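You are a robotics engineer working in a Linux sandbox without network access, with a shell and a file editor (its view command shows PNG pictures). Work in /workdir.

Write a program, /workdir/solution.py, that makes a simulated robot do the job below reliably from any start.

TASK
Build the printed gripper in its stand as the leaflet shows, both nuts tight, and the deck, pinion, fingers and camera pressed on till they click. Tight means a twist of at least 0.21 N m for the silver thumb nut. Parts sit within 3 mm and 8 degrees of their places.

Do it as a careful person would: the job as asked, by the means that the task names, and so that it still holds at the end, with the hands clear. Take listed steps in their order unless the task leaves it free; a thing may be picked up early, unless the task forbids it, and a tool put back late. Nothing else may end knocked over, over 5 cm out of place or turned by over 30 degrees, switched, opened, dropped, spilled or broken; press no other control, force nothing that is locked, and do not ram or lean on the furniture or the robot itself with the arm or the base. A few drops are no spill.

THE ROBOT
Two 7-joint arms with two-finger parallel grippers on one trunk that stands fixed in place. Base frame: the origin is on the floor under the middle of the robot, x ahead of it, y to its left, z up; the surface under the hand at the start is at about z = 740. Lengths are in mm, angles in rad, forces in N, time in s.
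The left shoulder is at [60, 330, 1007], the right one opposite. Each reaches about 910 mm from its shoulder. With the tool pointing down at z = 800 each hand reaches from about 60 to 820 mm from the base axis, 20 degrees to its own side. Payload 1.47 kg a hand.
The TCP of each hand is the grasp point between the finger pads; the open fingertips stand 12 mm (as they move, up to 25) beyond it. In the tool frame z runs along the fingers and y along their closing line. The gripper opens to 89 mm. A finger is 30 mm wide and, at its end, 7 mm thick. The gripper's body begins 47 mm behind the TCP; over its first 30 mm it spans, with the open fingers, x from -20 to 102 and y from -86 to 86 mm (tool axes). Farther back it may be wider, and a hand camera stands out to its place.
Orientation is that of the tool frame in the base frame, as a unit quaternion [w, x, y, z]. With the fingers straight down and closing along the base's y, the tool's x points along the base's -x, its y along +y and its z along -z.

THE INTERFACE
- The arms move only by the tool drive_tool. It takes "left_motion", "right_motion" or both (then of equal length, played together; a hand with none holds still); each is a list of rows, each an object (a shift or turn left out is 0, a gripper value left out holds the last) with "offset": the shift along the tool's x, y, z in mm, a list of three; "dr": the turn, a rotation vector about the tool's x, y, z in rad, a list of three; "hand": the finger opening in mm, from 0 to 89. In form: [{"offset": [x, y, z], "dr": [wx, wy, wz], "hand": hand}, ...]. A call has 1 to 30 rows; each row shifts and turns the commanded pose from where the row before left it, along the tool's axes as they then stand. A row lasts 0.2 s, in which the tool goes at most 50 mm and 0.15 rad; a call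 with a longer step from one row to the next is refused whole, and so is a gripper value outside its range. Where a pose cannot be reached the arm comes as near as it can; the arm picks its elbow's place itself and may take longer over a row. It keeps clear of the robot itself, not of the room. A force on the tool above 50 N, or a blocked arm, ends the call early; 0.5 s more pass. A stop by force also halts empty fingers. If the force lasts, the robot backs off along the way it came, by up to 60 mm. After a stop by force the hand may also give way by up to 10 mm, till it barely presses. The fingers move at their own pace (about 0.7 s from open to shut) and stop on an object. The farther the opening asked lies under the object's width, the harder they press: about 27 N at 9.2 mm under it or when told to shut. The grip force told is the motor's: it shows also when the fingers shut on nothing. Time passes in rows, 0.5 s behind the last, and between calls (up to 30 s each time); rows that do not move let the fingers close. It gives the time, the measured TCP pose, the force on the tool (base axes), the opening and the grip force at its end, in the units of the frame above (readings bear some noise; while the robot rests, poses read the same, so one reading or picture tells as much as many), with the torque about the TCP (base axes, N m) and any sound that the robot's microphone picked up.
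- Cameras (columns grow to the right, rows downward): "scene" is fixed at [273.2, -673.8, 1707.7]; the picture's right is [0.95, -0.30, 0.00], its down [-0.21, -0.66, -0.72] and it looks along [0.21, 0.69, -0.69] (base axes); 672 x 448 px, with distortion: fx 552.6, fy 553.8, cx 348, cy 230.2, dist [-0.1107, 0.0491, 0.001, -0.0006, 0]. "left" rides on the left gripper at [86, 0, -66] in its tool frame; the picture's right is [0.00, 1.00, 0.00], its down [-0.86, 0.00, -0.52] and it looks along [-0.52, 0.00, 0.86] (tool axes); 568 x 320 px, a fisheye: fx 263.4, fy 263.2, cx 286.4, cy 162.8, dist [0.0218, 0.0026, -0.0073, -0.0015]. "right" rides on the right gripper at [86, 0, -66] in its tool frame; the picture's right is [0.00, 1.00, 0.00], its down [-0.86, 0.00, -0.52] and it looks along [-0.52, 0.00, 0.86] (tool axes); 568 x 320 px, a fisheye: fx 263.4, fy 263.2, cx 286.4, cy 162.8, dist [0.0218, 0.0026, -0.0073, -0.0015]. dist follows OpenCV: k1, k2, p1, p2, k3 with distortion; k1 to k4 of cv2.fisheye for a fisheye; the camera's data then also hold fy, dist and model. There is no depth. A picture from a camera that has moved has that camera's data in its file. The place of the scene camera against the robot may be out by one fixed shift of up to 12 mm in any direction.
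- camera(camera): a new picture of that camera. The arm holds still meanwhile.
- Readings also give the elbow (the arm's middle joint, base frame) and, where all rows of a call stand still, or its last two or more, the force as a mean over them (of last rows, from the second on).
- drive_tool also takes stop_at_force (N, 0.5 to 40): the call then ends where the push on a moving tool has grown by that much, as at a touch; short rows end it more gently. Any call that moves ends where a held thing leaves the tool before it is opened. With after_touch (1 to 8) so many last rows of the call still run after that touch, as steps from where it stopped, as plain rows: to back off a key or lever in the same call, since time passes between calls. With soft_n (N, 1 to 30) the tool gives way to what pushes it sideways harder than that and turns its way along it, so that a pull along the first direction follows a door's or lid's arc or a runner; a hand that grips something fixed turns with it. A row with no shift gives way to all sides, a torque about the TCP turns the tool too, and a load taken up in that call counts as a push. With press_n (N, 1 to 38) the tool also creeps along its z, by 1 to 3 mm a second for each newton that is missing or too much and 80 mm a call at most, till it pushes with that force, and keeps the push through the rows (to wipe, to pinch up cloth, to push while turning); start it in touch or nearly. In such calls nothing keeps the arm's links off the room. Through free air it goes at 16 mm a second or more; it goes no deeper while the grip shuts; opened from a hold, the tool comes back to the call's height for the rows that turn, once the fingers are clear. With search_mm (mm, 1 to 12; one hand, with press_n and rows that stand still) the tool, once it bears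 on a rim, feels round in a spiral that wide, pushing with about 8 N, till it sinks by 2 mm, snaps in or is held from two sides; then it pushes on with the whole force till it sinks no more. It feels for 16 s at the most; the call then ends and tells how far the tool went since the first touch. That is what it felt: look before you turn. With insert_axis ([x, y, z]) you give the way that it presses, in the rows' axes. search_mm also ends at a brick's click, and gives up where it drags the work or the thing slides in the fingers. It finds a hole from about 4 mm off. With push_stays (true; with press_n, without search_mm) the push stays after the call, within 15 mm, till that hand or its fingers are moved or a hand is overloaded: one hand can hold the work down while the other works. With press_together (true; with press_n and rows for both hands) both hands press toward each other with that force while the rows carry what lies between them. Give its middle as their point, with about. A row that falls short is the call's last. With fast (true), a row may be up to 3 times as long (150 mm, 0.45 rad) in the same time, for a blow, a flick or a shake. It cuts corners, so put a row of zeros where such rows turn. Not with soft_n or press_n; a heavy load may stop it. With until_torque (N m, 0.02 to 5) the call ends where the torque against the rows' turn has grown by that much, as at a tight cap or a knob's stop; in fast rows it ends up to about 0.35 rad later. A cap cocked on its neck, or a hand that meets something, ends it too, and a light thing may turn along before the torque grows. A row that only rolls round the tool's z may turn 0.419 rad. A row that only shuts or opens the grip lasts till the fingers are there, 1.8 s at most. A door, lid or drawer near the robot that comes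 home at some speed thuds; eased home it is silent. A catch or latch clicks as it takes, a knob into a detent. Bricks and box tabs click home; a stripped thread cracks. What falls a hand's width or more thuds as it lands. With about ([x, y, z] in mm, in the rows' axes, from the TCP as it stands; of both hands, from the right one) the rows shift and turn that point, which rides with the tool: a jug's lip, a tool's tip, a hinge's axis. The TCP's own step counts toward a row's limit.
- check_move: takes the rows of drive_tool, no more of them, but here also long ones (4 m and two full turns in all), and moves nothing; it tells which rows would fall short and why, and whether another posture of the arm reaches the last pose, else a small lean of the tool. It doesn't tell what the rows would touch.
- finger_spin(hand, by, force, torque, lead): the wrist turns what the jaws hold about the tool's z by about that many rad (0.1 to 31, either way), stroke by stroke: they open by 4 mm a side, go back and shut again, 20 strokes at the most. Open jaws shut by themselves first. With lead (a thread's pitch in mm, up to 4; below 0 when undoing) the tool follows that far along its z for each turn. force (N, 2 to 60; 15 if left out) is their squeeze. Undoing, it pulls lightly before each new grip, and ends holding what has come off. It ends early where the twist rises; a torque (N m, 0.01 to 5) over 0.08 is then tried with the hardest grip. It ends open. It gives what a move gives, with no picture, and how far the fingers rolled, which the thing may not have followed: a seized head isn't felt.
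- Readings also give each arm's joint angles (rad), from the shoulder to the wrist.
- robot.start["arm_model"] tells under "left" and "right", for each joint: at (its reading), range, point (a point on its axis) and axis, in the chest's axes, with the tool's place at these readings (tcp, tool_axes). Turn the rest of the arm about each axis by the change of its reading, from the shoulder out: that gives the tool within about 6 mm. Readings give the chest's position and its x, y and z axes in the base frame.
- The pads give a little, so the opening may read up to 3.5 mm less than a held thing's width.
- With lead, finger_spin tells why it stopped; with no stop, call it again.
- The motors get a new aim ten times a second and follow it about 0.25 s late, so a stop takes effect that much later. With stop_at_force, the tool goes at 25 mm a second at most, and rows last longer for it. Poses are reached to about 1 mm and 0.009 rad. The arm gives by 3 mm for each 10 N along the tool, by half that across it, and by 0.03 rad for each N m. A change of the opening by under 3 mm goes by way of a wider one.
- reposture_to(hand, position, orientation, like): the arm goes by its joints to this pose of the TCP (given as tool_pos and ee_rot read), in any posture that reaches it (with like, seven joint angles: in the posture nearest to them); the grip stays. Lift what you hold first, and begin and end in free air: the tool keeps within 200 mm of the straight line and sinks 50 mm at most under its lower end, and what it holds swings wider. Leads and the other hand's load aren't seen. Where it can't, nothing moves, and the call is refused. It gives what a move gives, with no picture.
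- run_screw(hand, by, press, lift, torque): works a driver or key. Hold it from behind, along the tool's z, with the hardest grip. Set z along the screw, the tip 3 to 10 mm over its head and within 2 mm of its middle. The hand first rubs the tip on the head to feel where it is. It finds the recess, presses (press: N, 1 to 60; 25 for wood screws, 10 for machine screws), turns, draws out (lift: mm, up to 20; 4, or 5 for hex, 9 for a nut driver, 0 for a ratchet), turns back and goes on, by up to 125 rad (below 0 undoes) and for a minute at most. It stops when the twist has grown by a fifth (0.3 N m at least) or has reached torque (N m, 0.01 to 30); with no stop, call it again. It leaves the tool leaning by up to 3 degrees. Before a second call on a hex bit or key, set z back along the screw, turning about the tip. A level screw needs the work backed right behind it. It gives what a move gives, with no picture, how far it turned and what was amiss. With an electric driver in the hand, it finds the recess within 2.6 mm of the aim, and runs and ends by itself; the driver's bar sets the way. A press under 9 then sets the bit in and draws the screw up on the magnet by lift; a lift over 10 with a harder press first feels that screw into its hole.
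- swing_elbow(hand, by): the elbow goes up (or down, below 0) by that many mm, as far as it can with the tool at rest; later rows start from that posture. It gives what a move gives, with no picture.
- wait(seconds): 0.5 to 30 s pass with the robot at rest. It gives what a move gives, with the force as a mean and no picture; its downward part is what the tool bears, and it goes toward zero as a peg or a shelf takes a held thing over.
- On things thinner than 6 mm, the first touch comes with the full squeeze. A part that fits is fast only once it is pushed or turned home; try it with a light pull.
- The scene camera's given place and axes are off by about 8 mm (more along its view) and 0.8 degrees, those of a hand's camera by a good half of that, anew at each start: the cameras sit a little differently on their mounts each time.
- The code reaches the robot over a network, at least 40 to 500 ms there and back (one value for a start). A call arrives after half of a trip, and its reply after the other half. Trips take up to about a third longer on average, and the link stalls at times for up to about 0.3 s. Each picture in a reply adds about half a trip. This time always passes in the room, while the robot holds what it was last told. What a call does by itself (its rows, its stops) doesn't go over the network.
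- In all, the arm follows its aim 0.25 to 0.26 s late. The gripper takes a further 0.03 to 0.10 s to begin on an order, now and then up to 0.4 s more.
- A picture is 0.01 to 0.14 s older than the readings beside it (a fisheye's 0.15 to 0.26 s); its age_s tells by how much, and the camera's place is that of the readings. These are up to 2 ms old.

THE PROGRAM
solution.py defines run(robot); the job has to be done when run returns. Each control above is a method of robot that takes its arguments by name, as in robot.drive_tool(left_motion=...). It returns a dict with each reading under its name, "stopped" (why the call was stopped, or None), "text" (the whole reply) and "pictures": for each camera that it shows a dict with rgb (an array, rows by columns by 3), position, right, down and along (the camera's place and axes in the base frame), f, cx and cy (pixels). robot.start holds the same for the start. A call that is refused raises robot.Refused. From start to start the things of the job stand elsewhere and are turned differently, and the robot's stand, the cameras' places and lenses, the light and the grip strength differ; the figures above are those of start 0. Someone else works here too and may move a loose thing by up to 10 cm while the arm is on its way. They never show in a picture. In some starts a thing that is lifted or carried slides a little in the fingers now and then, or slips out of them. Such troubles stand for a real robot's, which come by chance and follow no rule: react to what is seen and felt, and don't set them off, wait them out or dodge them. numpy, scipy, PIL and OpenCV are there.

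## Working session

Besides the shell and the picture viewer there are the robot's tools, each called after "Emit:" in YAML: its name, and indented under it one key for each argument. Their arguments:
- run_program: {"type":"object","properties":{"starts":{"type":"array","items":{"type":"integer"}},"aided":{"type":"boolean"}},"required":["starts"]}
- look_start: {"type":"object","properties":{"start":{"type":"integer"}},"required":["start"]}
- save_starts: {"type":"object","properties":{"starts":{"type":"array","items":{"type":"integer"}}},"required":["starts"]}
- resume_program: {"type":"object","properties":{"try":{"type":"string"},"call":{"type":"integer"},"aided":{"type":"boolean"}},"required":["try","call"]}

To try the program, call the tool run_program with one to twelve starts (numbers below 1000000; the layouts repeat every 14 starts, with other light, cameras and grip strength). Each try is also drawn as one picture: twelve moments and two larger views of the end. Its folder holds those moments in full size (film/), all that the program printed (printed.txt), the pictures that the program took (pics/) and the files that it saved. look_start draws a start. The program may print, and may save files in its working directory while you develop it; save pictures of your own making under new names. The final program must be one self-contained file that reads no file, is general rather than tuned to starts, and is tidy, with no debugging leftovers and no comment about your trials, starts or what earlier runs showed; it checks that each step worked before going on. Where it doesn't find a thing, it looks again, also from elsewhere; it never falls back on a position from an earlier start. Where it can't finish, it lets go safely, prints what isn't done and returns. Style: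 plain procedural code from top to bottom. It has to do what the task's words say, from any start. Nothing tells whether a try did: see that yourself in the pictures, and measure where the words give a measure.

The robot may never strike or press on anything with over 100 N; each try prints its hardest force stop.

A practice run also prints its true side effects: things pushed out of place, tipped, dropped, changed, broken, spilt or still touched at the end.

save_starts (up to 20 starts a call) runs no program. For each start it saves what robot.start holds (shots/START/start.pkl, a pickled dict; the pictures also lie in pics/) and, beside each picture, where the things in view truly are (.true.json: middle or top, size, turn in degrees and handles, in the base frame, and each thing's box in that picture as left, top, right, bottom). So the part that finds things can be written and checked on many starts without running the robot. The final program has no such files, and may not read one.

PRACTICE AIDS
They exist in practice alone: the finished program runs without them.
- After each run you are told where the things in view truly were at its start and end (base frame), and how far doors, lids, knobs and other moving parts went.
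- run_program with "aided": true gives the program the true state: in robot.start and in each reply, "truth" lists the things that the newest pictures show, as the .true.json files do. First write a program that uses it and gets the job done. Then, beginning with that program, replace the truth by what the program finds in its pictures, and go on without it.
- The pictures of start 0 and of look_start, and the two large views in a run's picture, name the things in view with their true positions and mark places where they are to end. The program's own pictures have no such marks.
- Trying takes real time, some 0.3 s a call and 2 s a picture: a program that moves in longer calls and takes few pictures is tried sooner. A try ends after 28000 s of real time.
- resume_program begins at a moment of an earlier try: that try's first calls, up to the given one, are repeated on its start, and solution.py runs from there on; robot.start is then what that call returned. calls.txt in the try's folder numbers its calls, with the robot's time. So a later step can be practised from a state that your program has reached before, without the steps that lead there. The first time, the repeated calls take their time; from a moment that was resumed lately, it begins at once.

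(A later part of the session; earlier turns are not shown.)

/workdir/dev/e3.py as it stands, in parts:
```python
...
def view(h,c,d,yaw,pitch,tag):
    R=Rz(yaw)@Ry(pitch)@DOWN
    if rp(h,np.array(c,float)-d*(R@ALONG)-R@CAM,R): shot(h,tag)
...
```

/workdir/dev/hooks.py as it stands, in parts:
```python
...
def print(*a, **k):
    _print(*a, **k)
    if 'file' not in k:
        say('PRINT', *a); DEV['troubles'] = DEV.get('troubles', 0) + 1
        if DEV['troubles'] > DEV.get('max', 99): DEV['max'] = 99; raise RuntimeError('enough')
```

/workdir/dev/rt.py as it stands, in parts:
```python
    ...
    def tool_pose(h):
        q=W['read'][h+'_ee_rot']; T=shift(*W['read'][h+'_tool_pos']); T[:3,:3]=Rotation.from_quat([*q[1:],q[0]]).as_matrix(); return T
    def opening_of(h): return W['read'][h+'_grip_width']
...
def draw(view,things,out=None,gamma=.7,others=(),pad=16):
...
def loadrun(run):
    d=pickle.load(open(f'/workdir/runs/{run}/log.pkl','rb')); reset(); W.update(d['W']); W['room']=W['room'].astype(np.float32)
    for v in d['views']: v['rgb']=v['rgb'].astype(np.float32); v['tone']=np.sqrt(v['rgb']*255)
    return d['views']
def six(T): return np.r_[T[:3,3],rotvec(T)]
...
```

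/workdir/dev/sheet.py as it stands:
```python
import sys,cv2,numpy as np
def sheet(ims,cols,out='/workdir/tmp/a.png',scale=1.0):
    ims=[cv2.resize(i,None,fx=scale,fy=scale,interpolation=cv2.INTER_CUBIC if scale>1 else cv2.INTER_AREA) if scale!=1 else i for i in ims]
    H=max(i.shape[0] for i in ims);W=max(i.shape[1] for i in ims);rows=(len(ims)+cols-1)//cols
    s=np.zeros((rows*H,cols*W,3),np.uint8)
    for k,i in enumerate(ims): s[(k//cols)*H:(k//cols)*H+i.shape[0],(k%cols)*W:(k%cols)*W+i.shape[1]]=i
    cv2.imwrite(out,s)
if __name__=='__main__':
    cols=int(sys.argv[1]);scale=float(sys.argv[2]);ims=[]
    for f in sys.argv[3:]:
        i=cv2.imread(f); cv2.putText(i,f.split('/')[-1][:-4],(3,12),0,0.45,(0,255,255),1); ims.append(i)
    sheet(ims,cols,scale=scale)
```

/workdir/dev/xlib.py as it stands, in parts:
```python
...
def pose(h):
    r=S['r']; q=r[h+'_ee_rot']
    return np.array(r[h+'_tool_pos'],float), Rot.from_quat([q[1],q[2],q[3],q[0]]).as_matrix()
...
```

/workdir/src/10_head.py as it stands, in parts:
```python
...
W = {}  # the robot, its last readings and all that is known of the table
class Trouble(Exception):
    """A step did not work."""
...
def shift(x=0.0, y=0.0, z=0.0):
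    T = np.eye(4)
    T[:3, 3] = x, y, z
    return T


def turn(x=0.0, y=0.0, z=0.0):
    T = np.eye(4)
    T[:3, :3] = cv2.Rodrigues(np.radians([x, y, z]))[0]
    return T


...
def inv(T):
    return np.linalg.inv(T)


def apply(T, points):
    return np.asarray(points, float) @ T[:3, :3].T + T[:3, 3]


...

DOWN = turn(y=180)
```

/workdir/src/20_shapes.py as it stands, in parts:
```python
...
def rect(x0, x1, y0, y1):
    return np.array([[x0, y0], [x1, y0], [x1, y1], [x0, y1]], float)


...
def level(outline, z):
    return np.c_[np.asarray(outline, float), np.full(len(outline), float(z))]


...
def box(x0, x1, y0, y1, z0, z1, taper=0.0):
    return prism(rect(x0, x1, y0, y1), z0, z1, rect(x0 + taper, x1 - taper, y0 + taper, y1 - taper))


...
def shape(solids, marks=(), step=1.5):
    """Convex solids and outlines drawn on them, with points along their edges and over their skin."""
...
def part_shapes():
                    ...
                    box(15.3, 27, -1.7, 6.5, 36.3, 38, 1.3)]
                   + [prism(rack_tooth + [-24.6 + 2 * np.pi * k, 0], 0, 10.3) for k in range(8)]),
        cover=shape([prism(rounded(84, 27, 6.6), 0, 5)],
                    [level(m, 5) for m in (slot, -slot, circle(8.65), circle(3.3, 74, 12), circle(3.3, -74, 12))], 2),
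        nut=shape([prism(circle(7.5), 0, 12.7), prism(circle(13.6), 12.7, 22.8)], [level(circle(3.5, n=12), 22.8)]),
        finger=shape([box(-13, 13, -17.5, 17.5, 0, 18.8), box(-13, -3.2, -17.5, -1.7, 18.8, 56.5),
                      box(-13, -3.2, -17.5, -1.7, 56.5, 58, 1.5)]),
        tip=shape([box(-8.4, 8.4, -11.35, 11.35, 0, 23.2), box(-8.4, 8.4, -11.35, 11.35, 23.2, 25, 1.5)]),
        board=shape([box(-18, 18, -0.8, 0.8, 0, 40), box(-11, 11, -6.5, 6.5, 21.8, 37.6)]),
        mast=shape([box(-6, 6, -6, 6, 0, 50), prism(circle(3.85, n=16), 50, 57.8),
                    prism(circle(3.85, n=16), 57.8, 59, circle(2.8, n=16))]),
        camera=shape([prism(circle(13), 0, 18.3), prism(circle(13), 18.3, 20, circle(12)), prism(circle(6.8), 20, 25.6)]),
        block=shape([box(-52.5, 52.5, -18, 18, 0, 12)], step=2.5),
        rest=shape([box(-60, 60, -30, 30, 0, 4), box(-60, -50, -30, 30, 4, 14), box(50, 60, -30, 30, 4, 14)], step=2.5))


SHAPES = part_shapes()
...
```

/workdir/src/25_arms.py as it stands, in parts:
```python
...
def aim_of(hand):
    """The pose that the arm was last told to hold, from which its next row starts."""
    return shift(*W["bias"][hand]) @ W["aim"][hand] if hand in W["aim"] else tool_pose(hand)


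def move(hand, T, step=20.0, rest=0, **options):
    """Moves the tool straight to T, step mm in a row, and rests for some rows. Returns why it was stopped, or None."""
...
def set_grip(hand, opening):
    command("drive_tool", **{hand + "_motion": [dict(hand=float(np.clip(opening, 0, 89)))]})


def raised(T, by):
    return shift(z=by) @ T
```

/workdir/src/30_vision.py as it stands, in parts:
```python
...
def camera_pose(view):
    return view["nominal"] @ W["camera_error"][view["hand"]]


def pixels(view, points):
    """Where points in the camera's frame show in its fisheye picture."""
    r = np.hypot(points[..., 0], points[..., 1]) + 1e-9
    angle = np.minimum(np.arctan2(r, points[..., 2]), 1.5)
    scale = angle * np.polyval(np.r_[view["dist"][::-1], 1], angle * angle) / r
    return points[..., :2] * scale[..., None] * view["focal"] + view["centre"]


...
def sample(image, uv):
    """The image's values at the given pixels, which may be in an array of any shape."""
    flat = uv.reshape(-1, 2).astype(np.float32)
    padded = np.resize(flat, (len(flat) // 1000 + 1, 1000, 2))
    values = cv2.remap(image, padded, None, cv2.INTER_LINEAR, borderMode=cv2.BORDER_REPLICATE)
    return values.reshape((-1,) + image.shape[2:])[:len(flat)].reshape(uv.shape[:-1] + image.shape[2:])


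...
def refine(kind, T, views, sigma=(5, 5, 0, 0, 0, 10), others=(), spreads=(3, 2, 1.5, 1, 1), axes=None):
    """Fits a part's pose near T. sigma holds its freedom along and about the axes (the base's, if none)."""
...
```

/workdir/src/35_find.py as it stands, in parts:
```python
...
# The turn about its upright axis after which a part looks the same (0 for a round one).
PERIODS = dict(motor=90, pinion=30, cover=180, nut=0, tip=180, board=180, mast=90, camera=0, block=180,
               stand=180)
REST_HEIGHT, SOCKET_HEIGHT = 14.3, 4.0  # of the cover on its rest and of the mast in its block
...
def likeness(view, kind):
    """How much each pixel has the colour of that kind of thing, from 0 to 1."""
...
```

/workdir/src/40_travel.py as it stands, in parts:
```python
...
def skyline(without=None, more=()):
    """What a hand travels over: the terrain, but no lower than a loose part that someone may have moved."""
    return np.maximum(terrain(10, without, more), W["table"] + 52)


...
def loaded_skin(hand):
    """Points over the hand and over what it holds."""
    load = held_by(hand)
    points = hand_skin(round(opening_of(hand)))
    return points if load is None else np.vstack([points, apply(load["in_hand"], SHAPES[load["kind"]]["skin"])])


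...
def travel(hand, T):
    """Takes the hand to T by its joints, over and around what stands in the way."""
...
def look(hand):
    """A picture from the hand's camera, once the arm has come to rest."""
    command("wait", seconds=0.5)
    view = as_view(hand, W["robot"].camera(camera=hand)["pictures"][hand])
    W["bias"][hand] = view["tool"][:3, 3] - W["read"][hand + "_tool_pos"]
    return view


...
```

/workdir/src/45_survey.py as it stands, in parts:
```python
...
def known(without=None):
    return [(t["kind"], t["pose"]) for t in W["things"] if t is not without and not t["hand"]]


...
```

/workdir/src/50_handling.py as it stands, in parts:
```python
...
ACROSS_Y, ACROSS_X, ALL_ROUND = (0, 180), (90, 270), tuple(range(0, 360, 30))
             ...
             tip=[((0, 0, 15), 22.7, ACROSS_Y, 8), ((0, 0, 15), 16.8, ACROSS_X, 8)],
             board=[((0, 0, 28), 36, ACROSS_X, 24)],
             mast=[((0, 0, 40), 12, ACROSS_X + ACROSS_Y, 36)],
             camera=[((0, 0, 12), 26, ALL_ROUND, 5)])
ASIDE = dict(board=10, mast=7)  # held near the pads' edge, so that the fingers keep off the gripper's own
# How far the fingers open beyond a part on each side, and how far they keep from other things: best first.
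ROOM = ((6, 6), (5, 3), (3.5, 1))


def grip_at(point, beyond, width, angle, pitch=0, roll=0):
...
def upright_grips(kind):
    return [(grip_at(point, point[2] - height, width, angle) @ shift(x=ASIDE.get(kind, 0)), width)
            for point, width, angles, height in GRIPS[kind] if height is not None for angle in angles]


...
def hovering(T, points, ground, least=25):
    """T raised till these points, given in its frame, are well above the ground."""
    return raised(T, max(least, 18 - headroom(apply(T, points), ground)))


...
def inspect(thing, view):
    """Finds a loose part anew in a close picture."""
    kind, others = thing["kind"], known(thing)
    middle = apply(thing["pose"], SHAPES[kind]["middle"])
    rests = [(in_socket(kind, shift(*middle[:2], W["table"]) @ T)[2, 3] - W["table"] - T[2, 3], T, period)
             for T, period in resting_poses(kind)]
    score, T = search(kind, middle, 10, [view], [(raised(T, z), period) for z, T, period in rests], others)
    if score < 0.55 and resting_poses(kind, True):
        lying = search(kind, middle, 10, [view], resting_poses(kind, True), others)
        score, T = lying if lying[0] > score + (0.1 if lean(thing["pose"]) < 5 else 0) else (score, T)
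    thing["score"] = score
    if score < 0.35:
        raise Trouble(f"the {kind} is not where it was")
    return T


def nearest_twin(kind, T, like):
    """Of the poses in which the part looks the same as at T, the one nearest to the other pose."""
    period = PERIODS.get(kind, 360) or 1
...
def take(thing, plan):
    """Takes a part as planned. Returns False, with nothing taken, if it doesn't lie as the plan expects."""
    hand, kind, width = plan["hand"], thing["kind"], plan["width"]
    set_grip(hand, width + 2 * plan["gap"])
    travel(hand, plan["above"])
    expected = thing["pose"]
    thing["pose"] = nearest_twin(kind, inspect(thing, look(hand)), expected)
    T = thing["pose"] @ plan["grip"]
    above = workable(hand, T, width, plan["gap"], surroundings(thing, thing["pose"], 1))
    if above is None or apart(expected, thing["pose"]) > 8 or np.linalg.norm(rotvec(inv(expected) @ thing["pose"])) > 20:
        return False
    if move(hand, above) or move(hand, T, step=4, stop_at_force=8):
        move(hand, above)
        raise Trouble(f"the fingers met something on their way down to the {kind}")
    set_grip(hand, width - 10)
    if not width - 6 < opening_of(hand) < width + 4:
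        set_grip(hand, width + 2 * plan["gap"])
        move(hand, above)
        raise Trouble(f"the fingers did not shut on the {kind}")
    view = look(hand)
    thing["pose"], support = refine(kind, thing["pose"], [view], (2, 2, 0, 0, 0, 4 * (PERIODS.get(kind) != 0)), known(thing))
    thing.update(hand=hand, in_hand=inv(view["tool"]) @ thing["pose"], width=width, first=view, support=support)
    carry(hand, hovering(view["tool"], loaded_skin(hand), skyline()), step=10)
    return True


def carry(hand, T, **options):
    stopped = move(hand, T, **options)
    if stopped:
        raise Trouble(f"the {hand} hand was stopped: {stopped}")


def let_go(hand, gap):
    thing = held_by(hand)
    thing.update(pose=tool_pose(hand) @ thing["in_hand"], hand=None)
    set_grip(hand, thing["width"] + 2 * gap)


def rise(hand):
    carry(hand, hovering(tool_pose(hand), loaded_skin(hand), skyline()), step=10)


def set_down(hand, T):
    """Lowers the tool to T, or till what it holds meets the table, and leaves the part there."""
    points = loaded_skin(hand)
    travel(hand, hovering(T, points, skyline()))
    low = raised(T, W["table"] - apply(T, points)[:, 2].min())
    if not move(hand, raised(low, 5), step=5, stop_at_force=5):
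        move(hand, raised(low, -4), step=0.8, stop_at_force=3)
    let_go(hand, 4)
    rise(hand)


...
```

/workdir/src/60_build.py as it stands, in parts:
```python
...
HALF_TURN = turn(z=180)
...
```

View /workdir/tmp/o.png

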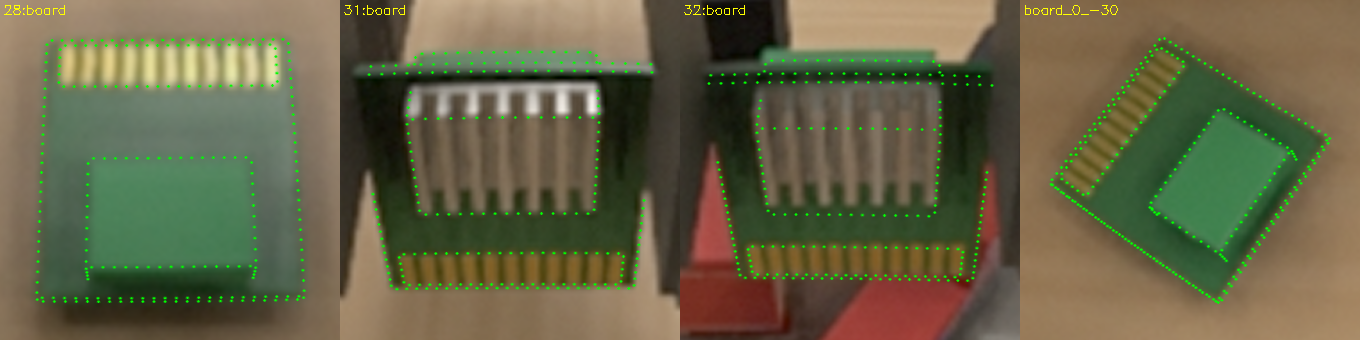

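```bash
cd /workdir; python3 - <<'E'
p='src/20_shapes.py'; s=open(p).read()
s=s.replace('''        board=shape([box(-18, 18, -0.8, 0.8, 0, 40), box(-11, 11, -6.5, 6.5, 21.8, 37.6)]),
''','''        board=shape([box(-17.9, 17.9, -0.8, 0.8, 0, 40), box(-11, 11, -6.4, 6.4, 22, 37.8)],
                    [level(rect(-15.9, 15.9, 1.1, 8.2), y)[:, [0, 2, 1]] for y in (-0.8, 0.8)]),
''')
open(p,'w').write(s)
E
cd dev; cat > h1.py <<'E'
from rt import *
import time
V=loadrun('018_start3')
b=lambda i:[t for t in V[i]['things'] if t['kind']=='board'][0]
H=b(32)['in_hand']
def held_pose(kind,view,near,spreads=(3,2,1.5,1,1)):
    tool=view['tool']; T,s=refine(kind,tool@near,[view],(3,.5,3,.5,5,.5),spreads=spreads,axes=tool); return inv(tool)@T,s
B,s=held_pose('board',V[31],H); print(six(B@inv(H)),s)
R=[];t=time.time()
for dx,dz,a in itertools.product((-5,0,5),(0,5,10),(-20,-10,0,10,20)):
    P=shift(dx,0,dz+16)@turn(y=a)@shift(z=-16)
    U,s=held_pose('board',V[32],P@B); R.append((s,(dx,dz,a),U))
print(time.time()-t)
R.sort(key=lambda r:-r[0])
for s,k,U in R[:12]: print(round(s,2),k,six(shift(z=-16)@U@inv(B)@shift(z=16)))
sheet([draw(V[31],[('board',V[31]['tool']@B)],400)]+[draw(V[32],[('board',V[32]['tool']@r[2])],400) for r in R[:1]],4,'/workdir/tmp/o.png')
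E
python3 h1.py
```

```text
[ 0.46  0.1   0.48 -0.02 -0.49  0.04] 0.7379062572487348
0.8362643718719482
0.76 (5, 0, 0) [ 0.51  0.03  3.37  0.1   0.55 -0.  ]
0.67 (0, 5, 0) [ 0.49  0.02  4.88  0.08 -1.85 -0.02]
0.67 (-5, 10, 0) [-5.6  -0.51  9.96  0.22  1.07  0.07]
0.6 (0, 5, -10) [  1.7   -0.01   4.42  -0.02 -11.34  -0.01]
0.55 (-5, 10, -20) [ -4.06  -0.41   9.02  -0.02 -20.03  -0.06]
0.55 (-5, 10, -10) [-3.88 -0.45  8.82  0.15 -9.71  0.05]
0.54 (5, 0, -10) [ 2.17  0.01  2.45 -0.05 -9.42  0.03]
0.53 (5, 0, -20) [  5.29   0.2   -0.16   0.13 -20.92   0.07]
0.51 (-5, 5, 20) [-6.78 -0.25  5.97 -0.13 22.45 -0.09]
0.51 (5, 5, -10) [ 2.53  0.03  6.8  -0.03 -7.68  0.06]
0.51 (-5, 5, 10) [-2.27 -0.06  3.82 -0.13  4.81 -0.04]
0.51 (0, 5, -20) [  0.66  -0.1    5.18   0.17 -21.51   0.07]
```

View /workdir/tmp/o.png

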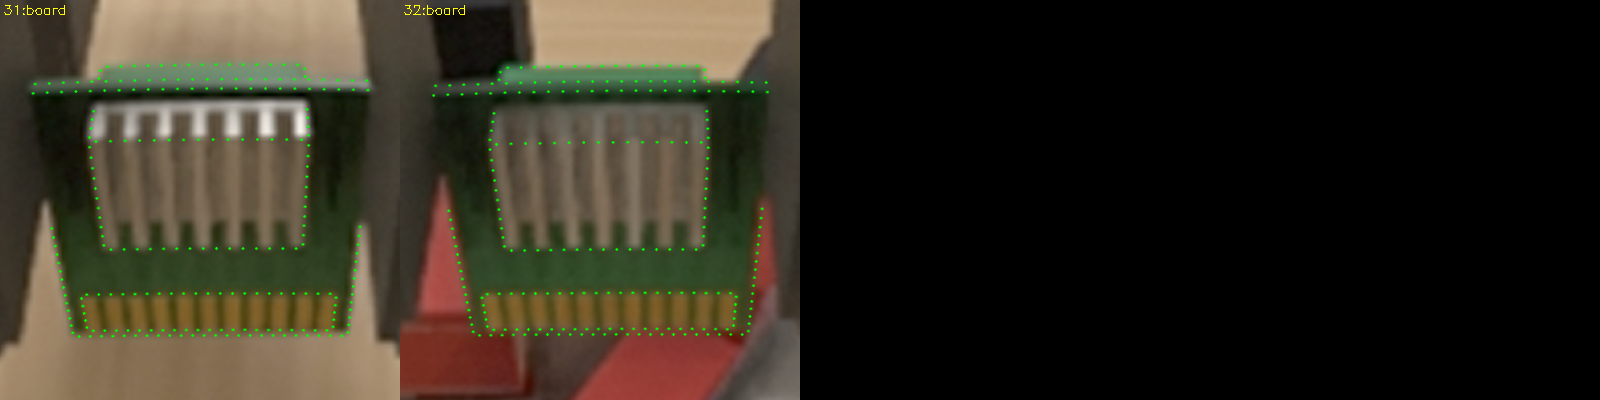

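```bash
cd /workdir
python3 - <<'E'
p='src/35_find.py'; s=open(p).read()
s=s.replace('''PERIODS = dict(motor=90, pinion=30, cover=180, nut=0, tip=180, board=180, mast=90, camera=0, block=180,
               stand=180)''','''PERIODS = dict(motor=90, pinion=30, cover=180, nut=0, tip=180, mast=90, camera=0, block=180, stand=180)''')
open(p,'w').write(s)

p='src/50_handling.py'; s=open(p).read()
s=s.replace('''board=[((0, 0, 28), 36, ACROSS_X, 24)],''','''board=[((0, 10, 28), 36, ACROSS_X, 24)],''')
s=s.replace('''ASIDE = dict(board=10, mast=7)  # held near the pads' edge, so that the fingers keep off the gripper's own''','''ASIDE = dict(mast=7)  # held near the pads' edge, so that the hand keeps off the gripper's fingers''')
s=s.replace('''    thing["score"] = score
    if score < 0.35:
        raise Trouble(f"the {kind} is not where it was")
    return T
''','''    thing["score"] = score
    if score < 0.33:
        raise Trouble(f"the {kind} is not where it was")
    if kind == "board":  # its green block is on its back and its grey heat sink on its front
        face = apply(inv(camera_pose(view)) @ T, np.mgrid[-8:9:2, 6:7, 25:36:2].reshape(3, -1).T)
        T = T if sample(likeness(view, kind), pixels(view, face)).mean() > 0.4 else T @ HALF_TURN
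    return T
''')
s=s.replace('''    thing["pose"], support = refine(kind, thing["pose"], [view], (2, 2, 0, 0, 0, 4 * (PERIODS.get(kind) != 0)), known(thing))
    thing.update(hand=hand, in_hand=inv(view["tool"]) @ thing["pose"], width=width, first=view, support=support)
    carry(hand, hovering(view["tool"], loaded_skin(hand), skyline()), step=10)
    return True
''','''    freedom = (2, 2, 0, 0, 0, 4 * (PERIODS.get(kind) != 0))
    hold(thing, refine(kind, thing["pose"], [view], freedom, known(thing))[0], width, view)
    rise(hand)
    return True


def hold(thing, pose, width, view):
    """Notes that the hand which took this picture holds the part at that pose."""
    in_hand = inv(view["tool"]) @ pose
    seen = inv(view["tool"]) @ refine(thing["kind"], pose, [view], BETWEEN_PADS, axes=view["tool"])[0]
    thing.update(pose=pose, hand=view["hand"], width=width, in_hand=in_hand, as_seen=inv(in_hand) @ seen)


def check_hold(thing, view):
    """Corrects a part's pose in the hand if the picture shows that it has slid or turned between the pads."""
    kind, tool = thing["kind"], view["tool"]
    T, pads = tool @ thing["in_hand"] @ thing["as_seen"], tool @ shift(z=15)
    fits = [(0.05 * (abs(z) > 2), *refine(kind, raised(T, -z), [view], (0, 0, 2, 0, 0, 0), spreads=(2, 1.5, 1, 1)))
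            for z in range(-6, 17, 2)]
    fits += [(0.12 + 0.003 * (abs(x) + abs(angle)),
              *refine(kind, pads @ shift(x, 0, z) @ turn(y=angle) @ inv(pads) @ T, [view], BETWEEN_PADS, axes=tool))
             for x, z, angle in itertools.product((-4, 0, 4), (0, 3, 6, 9), (-16, -8, -3, 0, 3, 8, 16))]
    _, U, support = max(fits, key=lambda f: f[2] - f[0])
    if support > 0.35 and np.abs(apply(U, SHAPES[kind]["corners"]) - apply(T, SHAPES[kind]["corners"])).max() > 0.8:
        thing["in_hand"] = inv(tool) @ U @ inv(thing["as_seen"])
''')
s=s.replace('''ROOM = ((6, 6), (5, 3), (3.5, 1))
''','''ROOM = ((6, 6), (5, 3), (3.5, 1))
BETWEEN_PADS = (3, 0.5, 3, 0.5, 5, 0.5)  # a held part's freedom along and about the tool's axes
''')
i=s.index('def set_down(')
s=s[:i]+'''def set_down(thing, landing, T):
    """Sets the held part down at the landing, where the tool would be at T if the part had not slid."""
    hand, planned = thing["hand"], thing["in_hand"]
    travel(hand, hovering(T, loaded_skin(hand), skyline()))
    check_hold(thing, look(hand))
    T = T @ planned @ inv(thing["in_hand"])
    low = raised(T, W["table"] - apply(T, loaded_skin(hand))[:, 2].min())
    if not move(hand, raised(low, 5), step=4, stop_at_force=5):
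        move(hand, raised(low, -4), step=0.8, stop_at_force=3)
    let_go(hand, 4)
    thing["pose"] = landing
    rise(hand)


def hand_over(thing):
    """Turns the board upright in the right hand and takes it from above with the left."""
    board = shift(450, 0, W["table"] + 170)
    board = board if (board @ inv(thing["in_hand"]))[1, 2] > 0 else board @ HALF_TURN
    G = next(G for G, _ in upright_grips("board") if (board @ G)[1, 0] > 0)
    set_grip("left", 50)
    travel("right", board @ inv(thing["in_hand"]))
    check_hold(thing, look("right"))
    W["at_work"] = None
    try:
        travel("left", raised(board @ G, 90))
        carry("left", raised(board @ G, 35))
        view, board = look("left"), tool_pose("right") @ thing["in_hand"]
        board, support = max((refine("board", shift(0, y, z) @ board, [view], (3, 2, 2, 3, 1, 1), spreads=(4, 3, 2, 1.5, 1, 1))
                              for y, z in itertools.product((-2, 0, 2), repeat=2)), key=lambda f: f[1])
        if support < 0.35:
            raise Trouble("the board was not seen in the right hand")
        carry("left", raised(board @ G, 30))
        carry("left", board @ G, step=3, stop_at_force=5)
        set_grip("left", 26)
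        if opening_of("left") < 30:
            raise Trouble("the left hand did not get hold of the board")
        let_go("right", 8)
        carry("right", aim_of("right") @ shift(z=-70))
    finally:
        W["at_work"] = "right"
    view = look("left")
    hold(thing, refine("board", view["tool"] @ inv(G), [view], (2, 1, 0, 0.5, 0, 0.5), axes=view["tool"])[0], 36, view)
'''
open(p,'w').write(s)
p='src/10_head.py'; s=open(p).read()
s=s.replace("DOWN = turn(y=180)\n","DOWN, HALF_TURN = turn(y=180), turn(z=180)\n")
open(p,'w').write(s)
E
cat > dev/h2.py <<'E'
"""slide check on logged first/now pairs"""
from rt import *
import time
for run in ('008_start3','013_start3','015_start3','017_start3','018_start3'):
    V=loadrun(run)
    for i,v in enumerate(V):
        held=[t for t in v['things'] if t['hand']==v['hand']]
        if not held or 'first' not in held[0]: continue
        t=dict(held[0]); f=t['first']; f['rgb']=f['rgb'].astype(np.float32); out=[]
        for fake in (0,4,9):
            hold(t,f['tool']@held[0]['in_hand'],t['width'],f); H=t['in_hand']
            t['in_hand']=shift(z=-fake)@H; t0=time.time(); check_hold(t,v); out.append(six(shift(z=-15)@t['in_hand']@inv(H)@shift(z=15))[[0,2,4]])
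        print(run[:3],v['tag'],t['kind'],*out,round(time.time()-t0,1))
E
cd dev; python3 h2.py
```

```text
008 2:case case [-0.  0. -0.] [-0.02  0.04  0.  ] [-0.06  0.23  0.  ] 2.0
008 6:motor motor [-0.  0. -0.] [ 0.   -0.08 -0.  ] [ 0.68 -0.72  0.36] 1.9
008 10:deck deck [-0. -0.  0.] [-0.01  0.06  0.  ] [-0.02  0.18  0.  ] 1.6
013 2:deck deck [-0.  0.  0.] [-0.01  0.07 -0.  ] [-0.02  0.22 -0.  ] 1.6
013 6:pinion pinion [ 0. -0.  0.] [-0.   0.1 -0. ] [-0.01  0.84 -0.  ] 1.3
013 10:back rack rack [-0.  0.  0.] [-0.14  0.61  1.67] [-0.16  0.75  1.19] 1.4
013 14:front rack rack [-0.  0.  0.] [ 0.42 -0.46  1.36] [ 0.32 -0.31  1.46] 1.3
015 2:pinion pinion [0. 0. 0.] [-0.01 -1.99  0.  ] [-1.35  1.4   0.37] 1.8
015 6:back rack rack [ 0. -0.  0.] [ 0.01  0.1  -0.  ] [ 0.02  0.3  -0.  ] 1.5
015 10:front rack rack [ 0. -0. -0.] [ 0.9  -1.38  1.01] [ 0.75 -1.16  1.  ] 1.9
017 4:cover cover [-0.  0.  0.] [-0.01  0.09  0.  ] [-0.03  0.15  0.  ] 2.0
017 8:right nut nut [ 0.  0. -0.] [-0.02  0.07 -0.  ] [-0.82  0.83 -1.01] 1.5
018 2:right nut nut [-1.08  1.24 -2.27] [-1.5   1.74 -2.43] [-1.08  1.31 -2.47] 1.7
018 8:left nut nut [-0.  0. -0.] [-0.02 -0.01  0.  ] [-1.03  0.9  -0.49] 1.6
018 12:right finger finger [ 0.  0. -0.] [-0.01 -0.01 -0.  ] [ 0.43 -0.76  1.63] 1.6
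018 18:left finger finger [0. 0. 0.] [ 0.27 -0.27  1.12] [ 0.06 -0.01 -0.  ] 1.5
018 22:right tip tip [-0.36 -0.72 -1.83] [-0.3  -0.73 -2.2 ] [-0.36 -0.72 -1.83] 1.4
018 26:left tip tip [-0.61  0.26  1.52] [-0.78  0.41  1.62] [-0.61  0.26  1.52] 1.6
018 32:board board [ 0.   3.9 -0. ] [ 0.01  3.9  -0.  ] [ 0.01  3.79 -0.  ] 1.9
018 38:mast mast [-0.  0. -0.] [ 0.01 -0.13 -0.  ] [ 0.03 -0.33 -0.  ] 1.5
018 44:camera camera [0. 0. 0.] [-0.   -0.09 -0.  ] [-0.71  0.57 -0.28] 1.6
```

```bash
cd /workdir; python3 - <<'E'
p='src/50_handling.py'; s=open(p).read()
i=s.index('    fits = [(0.05'); j=s.index('    _, U, support = max(fits')
s=s[:i]+'''    fits = [(0.003 * abs(z), *refine(kind, tool @ shift(z=z) @ inv(tool) @ T, [view], (0, 0.5, 2, 0.5, 0, 0.5), axes=tool))
            for z in range(-6, 17, 2)]
    fits += [(0.15 + 0.003 * (abs(x) + abs(angle)),
              *refine(kind, pads @ shift(x, 0, z) @ turn(y=angle) @ inv(pads) @ T, [view], BETWEEN_PADS, axes=tool))
             for x, z, angle in itertools.product((-4, 0, 4), (0, 3, 6, 9), (-16, -8, 0, 8, 16))]
    DBG(fits)
'''+s[j:]
open(p,'w').write(s)
E
cd dev; sed -i 's/^import time/import time,rt\ndef DBG(f): rt.last=(round(max(x[2] for x in f[:12]),2),round(max(x[2] for x in f[12:]),2))\nrt.DBG=DBG/; s/print(run\[:3\],v\[.tag.\],t\[.kind.\],\*out,/print(run[:3],v["tag"],*out,rt.last,/' h2.py; python3 h2.py
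```

```text
008 2:case [-0.  0. -0.] [-0.    0.01  0.  ] [-0.   -0.07  0.  ] (np.float64(0.67), np.float64(0.68)) 1.7
008 6:motor [-0.  0. -0.] [-0.   -0.08 -0.  ] [ 0.   -0.25 -0.  ] (np.float64(0.69), np.float64(0.77)) 1.4
008 10:deck [-0. -0.  0.] [-0.    0.04  0.  ] [-0.    0.08  0.  ] (np.float64(0.66), np.float64(0.67)) 1.9
013 2:deck [-0.  0.  0.] [-0.    0.03 -0.  ] [-0.    0.12 -0.  ] (np.float64(0.68), np.float64(0.67)) 1.9
013 6:pinion [ 0. -0.  0.] [-0.    0.12 -0.  ] [ 0.    0.61 -0.  ] (np.float64(0.52), np.float64(0.57)) 1.3
013 10:back rack [-0.  0.  0.] [ 0.    0.48 -0.  ] [ 0.    0.49 -0.  ] (np.float64(0.72), np.float64(0.72)) 1.3
013 14:front rack [-0.  0.  0.] [ 0.    0.31 -0.  ] [ 0.    0.34 -0.  ] (np.float64(0.66), np.float64(0.71)) 1.6
015 2:pinion [0. 0. 0.] [-0.   0.1  0. ] [-0.    0.19  0.  ] (np.float64(0.56), np.float64(0.61)) 1.3
015 6:back rack [ 0. -0.  0.] [-0.    0.14 -0.  ] [-0.    0.22 -0.  ] (np.float64(0.67), np.float64(0.68)) 1.5
015 10:front rack [ 0. -0. -0.] [0.01 0.19 0.  ] [0.01 0.2  0.  ] (np.float64(0.64), np.float64(0.72)) 1.4
017 4:cover [-0.  0.  0.] [ 0.    0.08 -0.  ] [ 0.    0.06 -0.  ] (np.float64(0.79), np.float64(0.8)) 1.8
017 8:right nut [ 0.  0. -0.] [-0.    0.05 -0.  ] [-0.    0.14  0.  ] (np.float64(0.68), np.float64(0.74)) 1.2
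018 2:right nut [-0.  0. -0.] [-1.5   1.74 -2.43] [-0.    0.24  0.  ] (np.float64(0.58), np.float64(0.68)) 1.3
018 8:left nut [-0.  0. -0.] [-0.   -0.05  0.  ] [-0.    0.02  0.  ] (np.float64(0.67), np.float64(0.72)) 1.1
018 12:right finger [ 0.  0. -0.] [-0.   -0.02 -0.  ] [-0.   -0.03 -0.  ] (np.float64(0.84), np.float64(0.91)) 0.9
018 18:left finger [0. 0. 0.] [ 0.    0.01 -0.  ] [ 0.   0.1 -0. ] (np.float64(0.78), np.float64(0.83)) 1.3
018 22:right tip [-0.   -1.04 -0.  ] [-0.   -1.04 -0.  ] [-0.36 -0.72 -1.83] (np.float64(0.62), np.float64(0.75)) 1.2
018 26:left tip [-0. -0. -0.] [-0.78  0.41  1.62] [-0.61  0.26  1.52] (np.float64(0.69), np.float64(0.85)) 1.2
018 32:board [-0.   3.9 -0. ] [-0.   3.9  0. ] [-0.    3.85  0.  ] (np.float64(0.77), np.float64(0.77)) 1.4
018 38:mast [-0.  0. -0.] [ 0.   -0.16  0.  ] [ 0.   -0.23  0.  ] (np.float64(0.81), np.float64(0.84)) 1.0
018 44:camera [0. 0. 0.] [-0.  -0.1 -0. ] [ 0.   -0.26 -0.  ] (np.float64(0.7), np.float64(0.76)) 1.4
```

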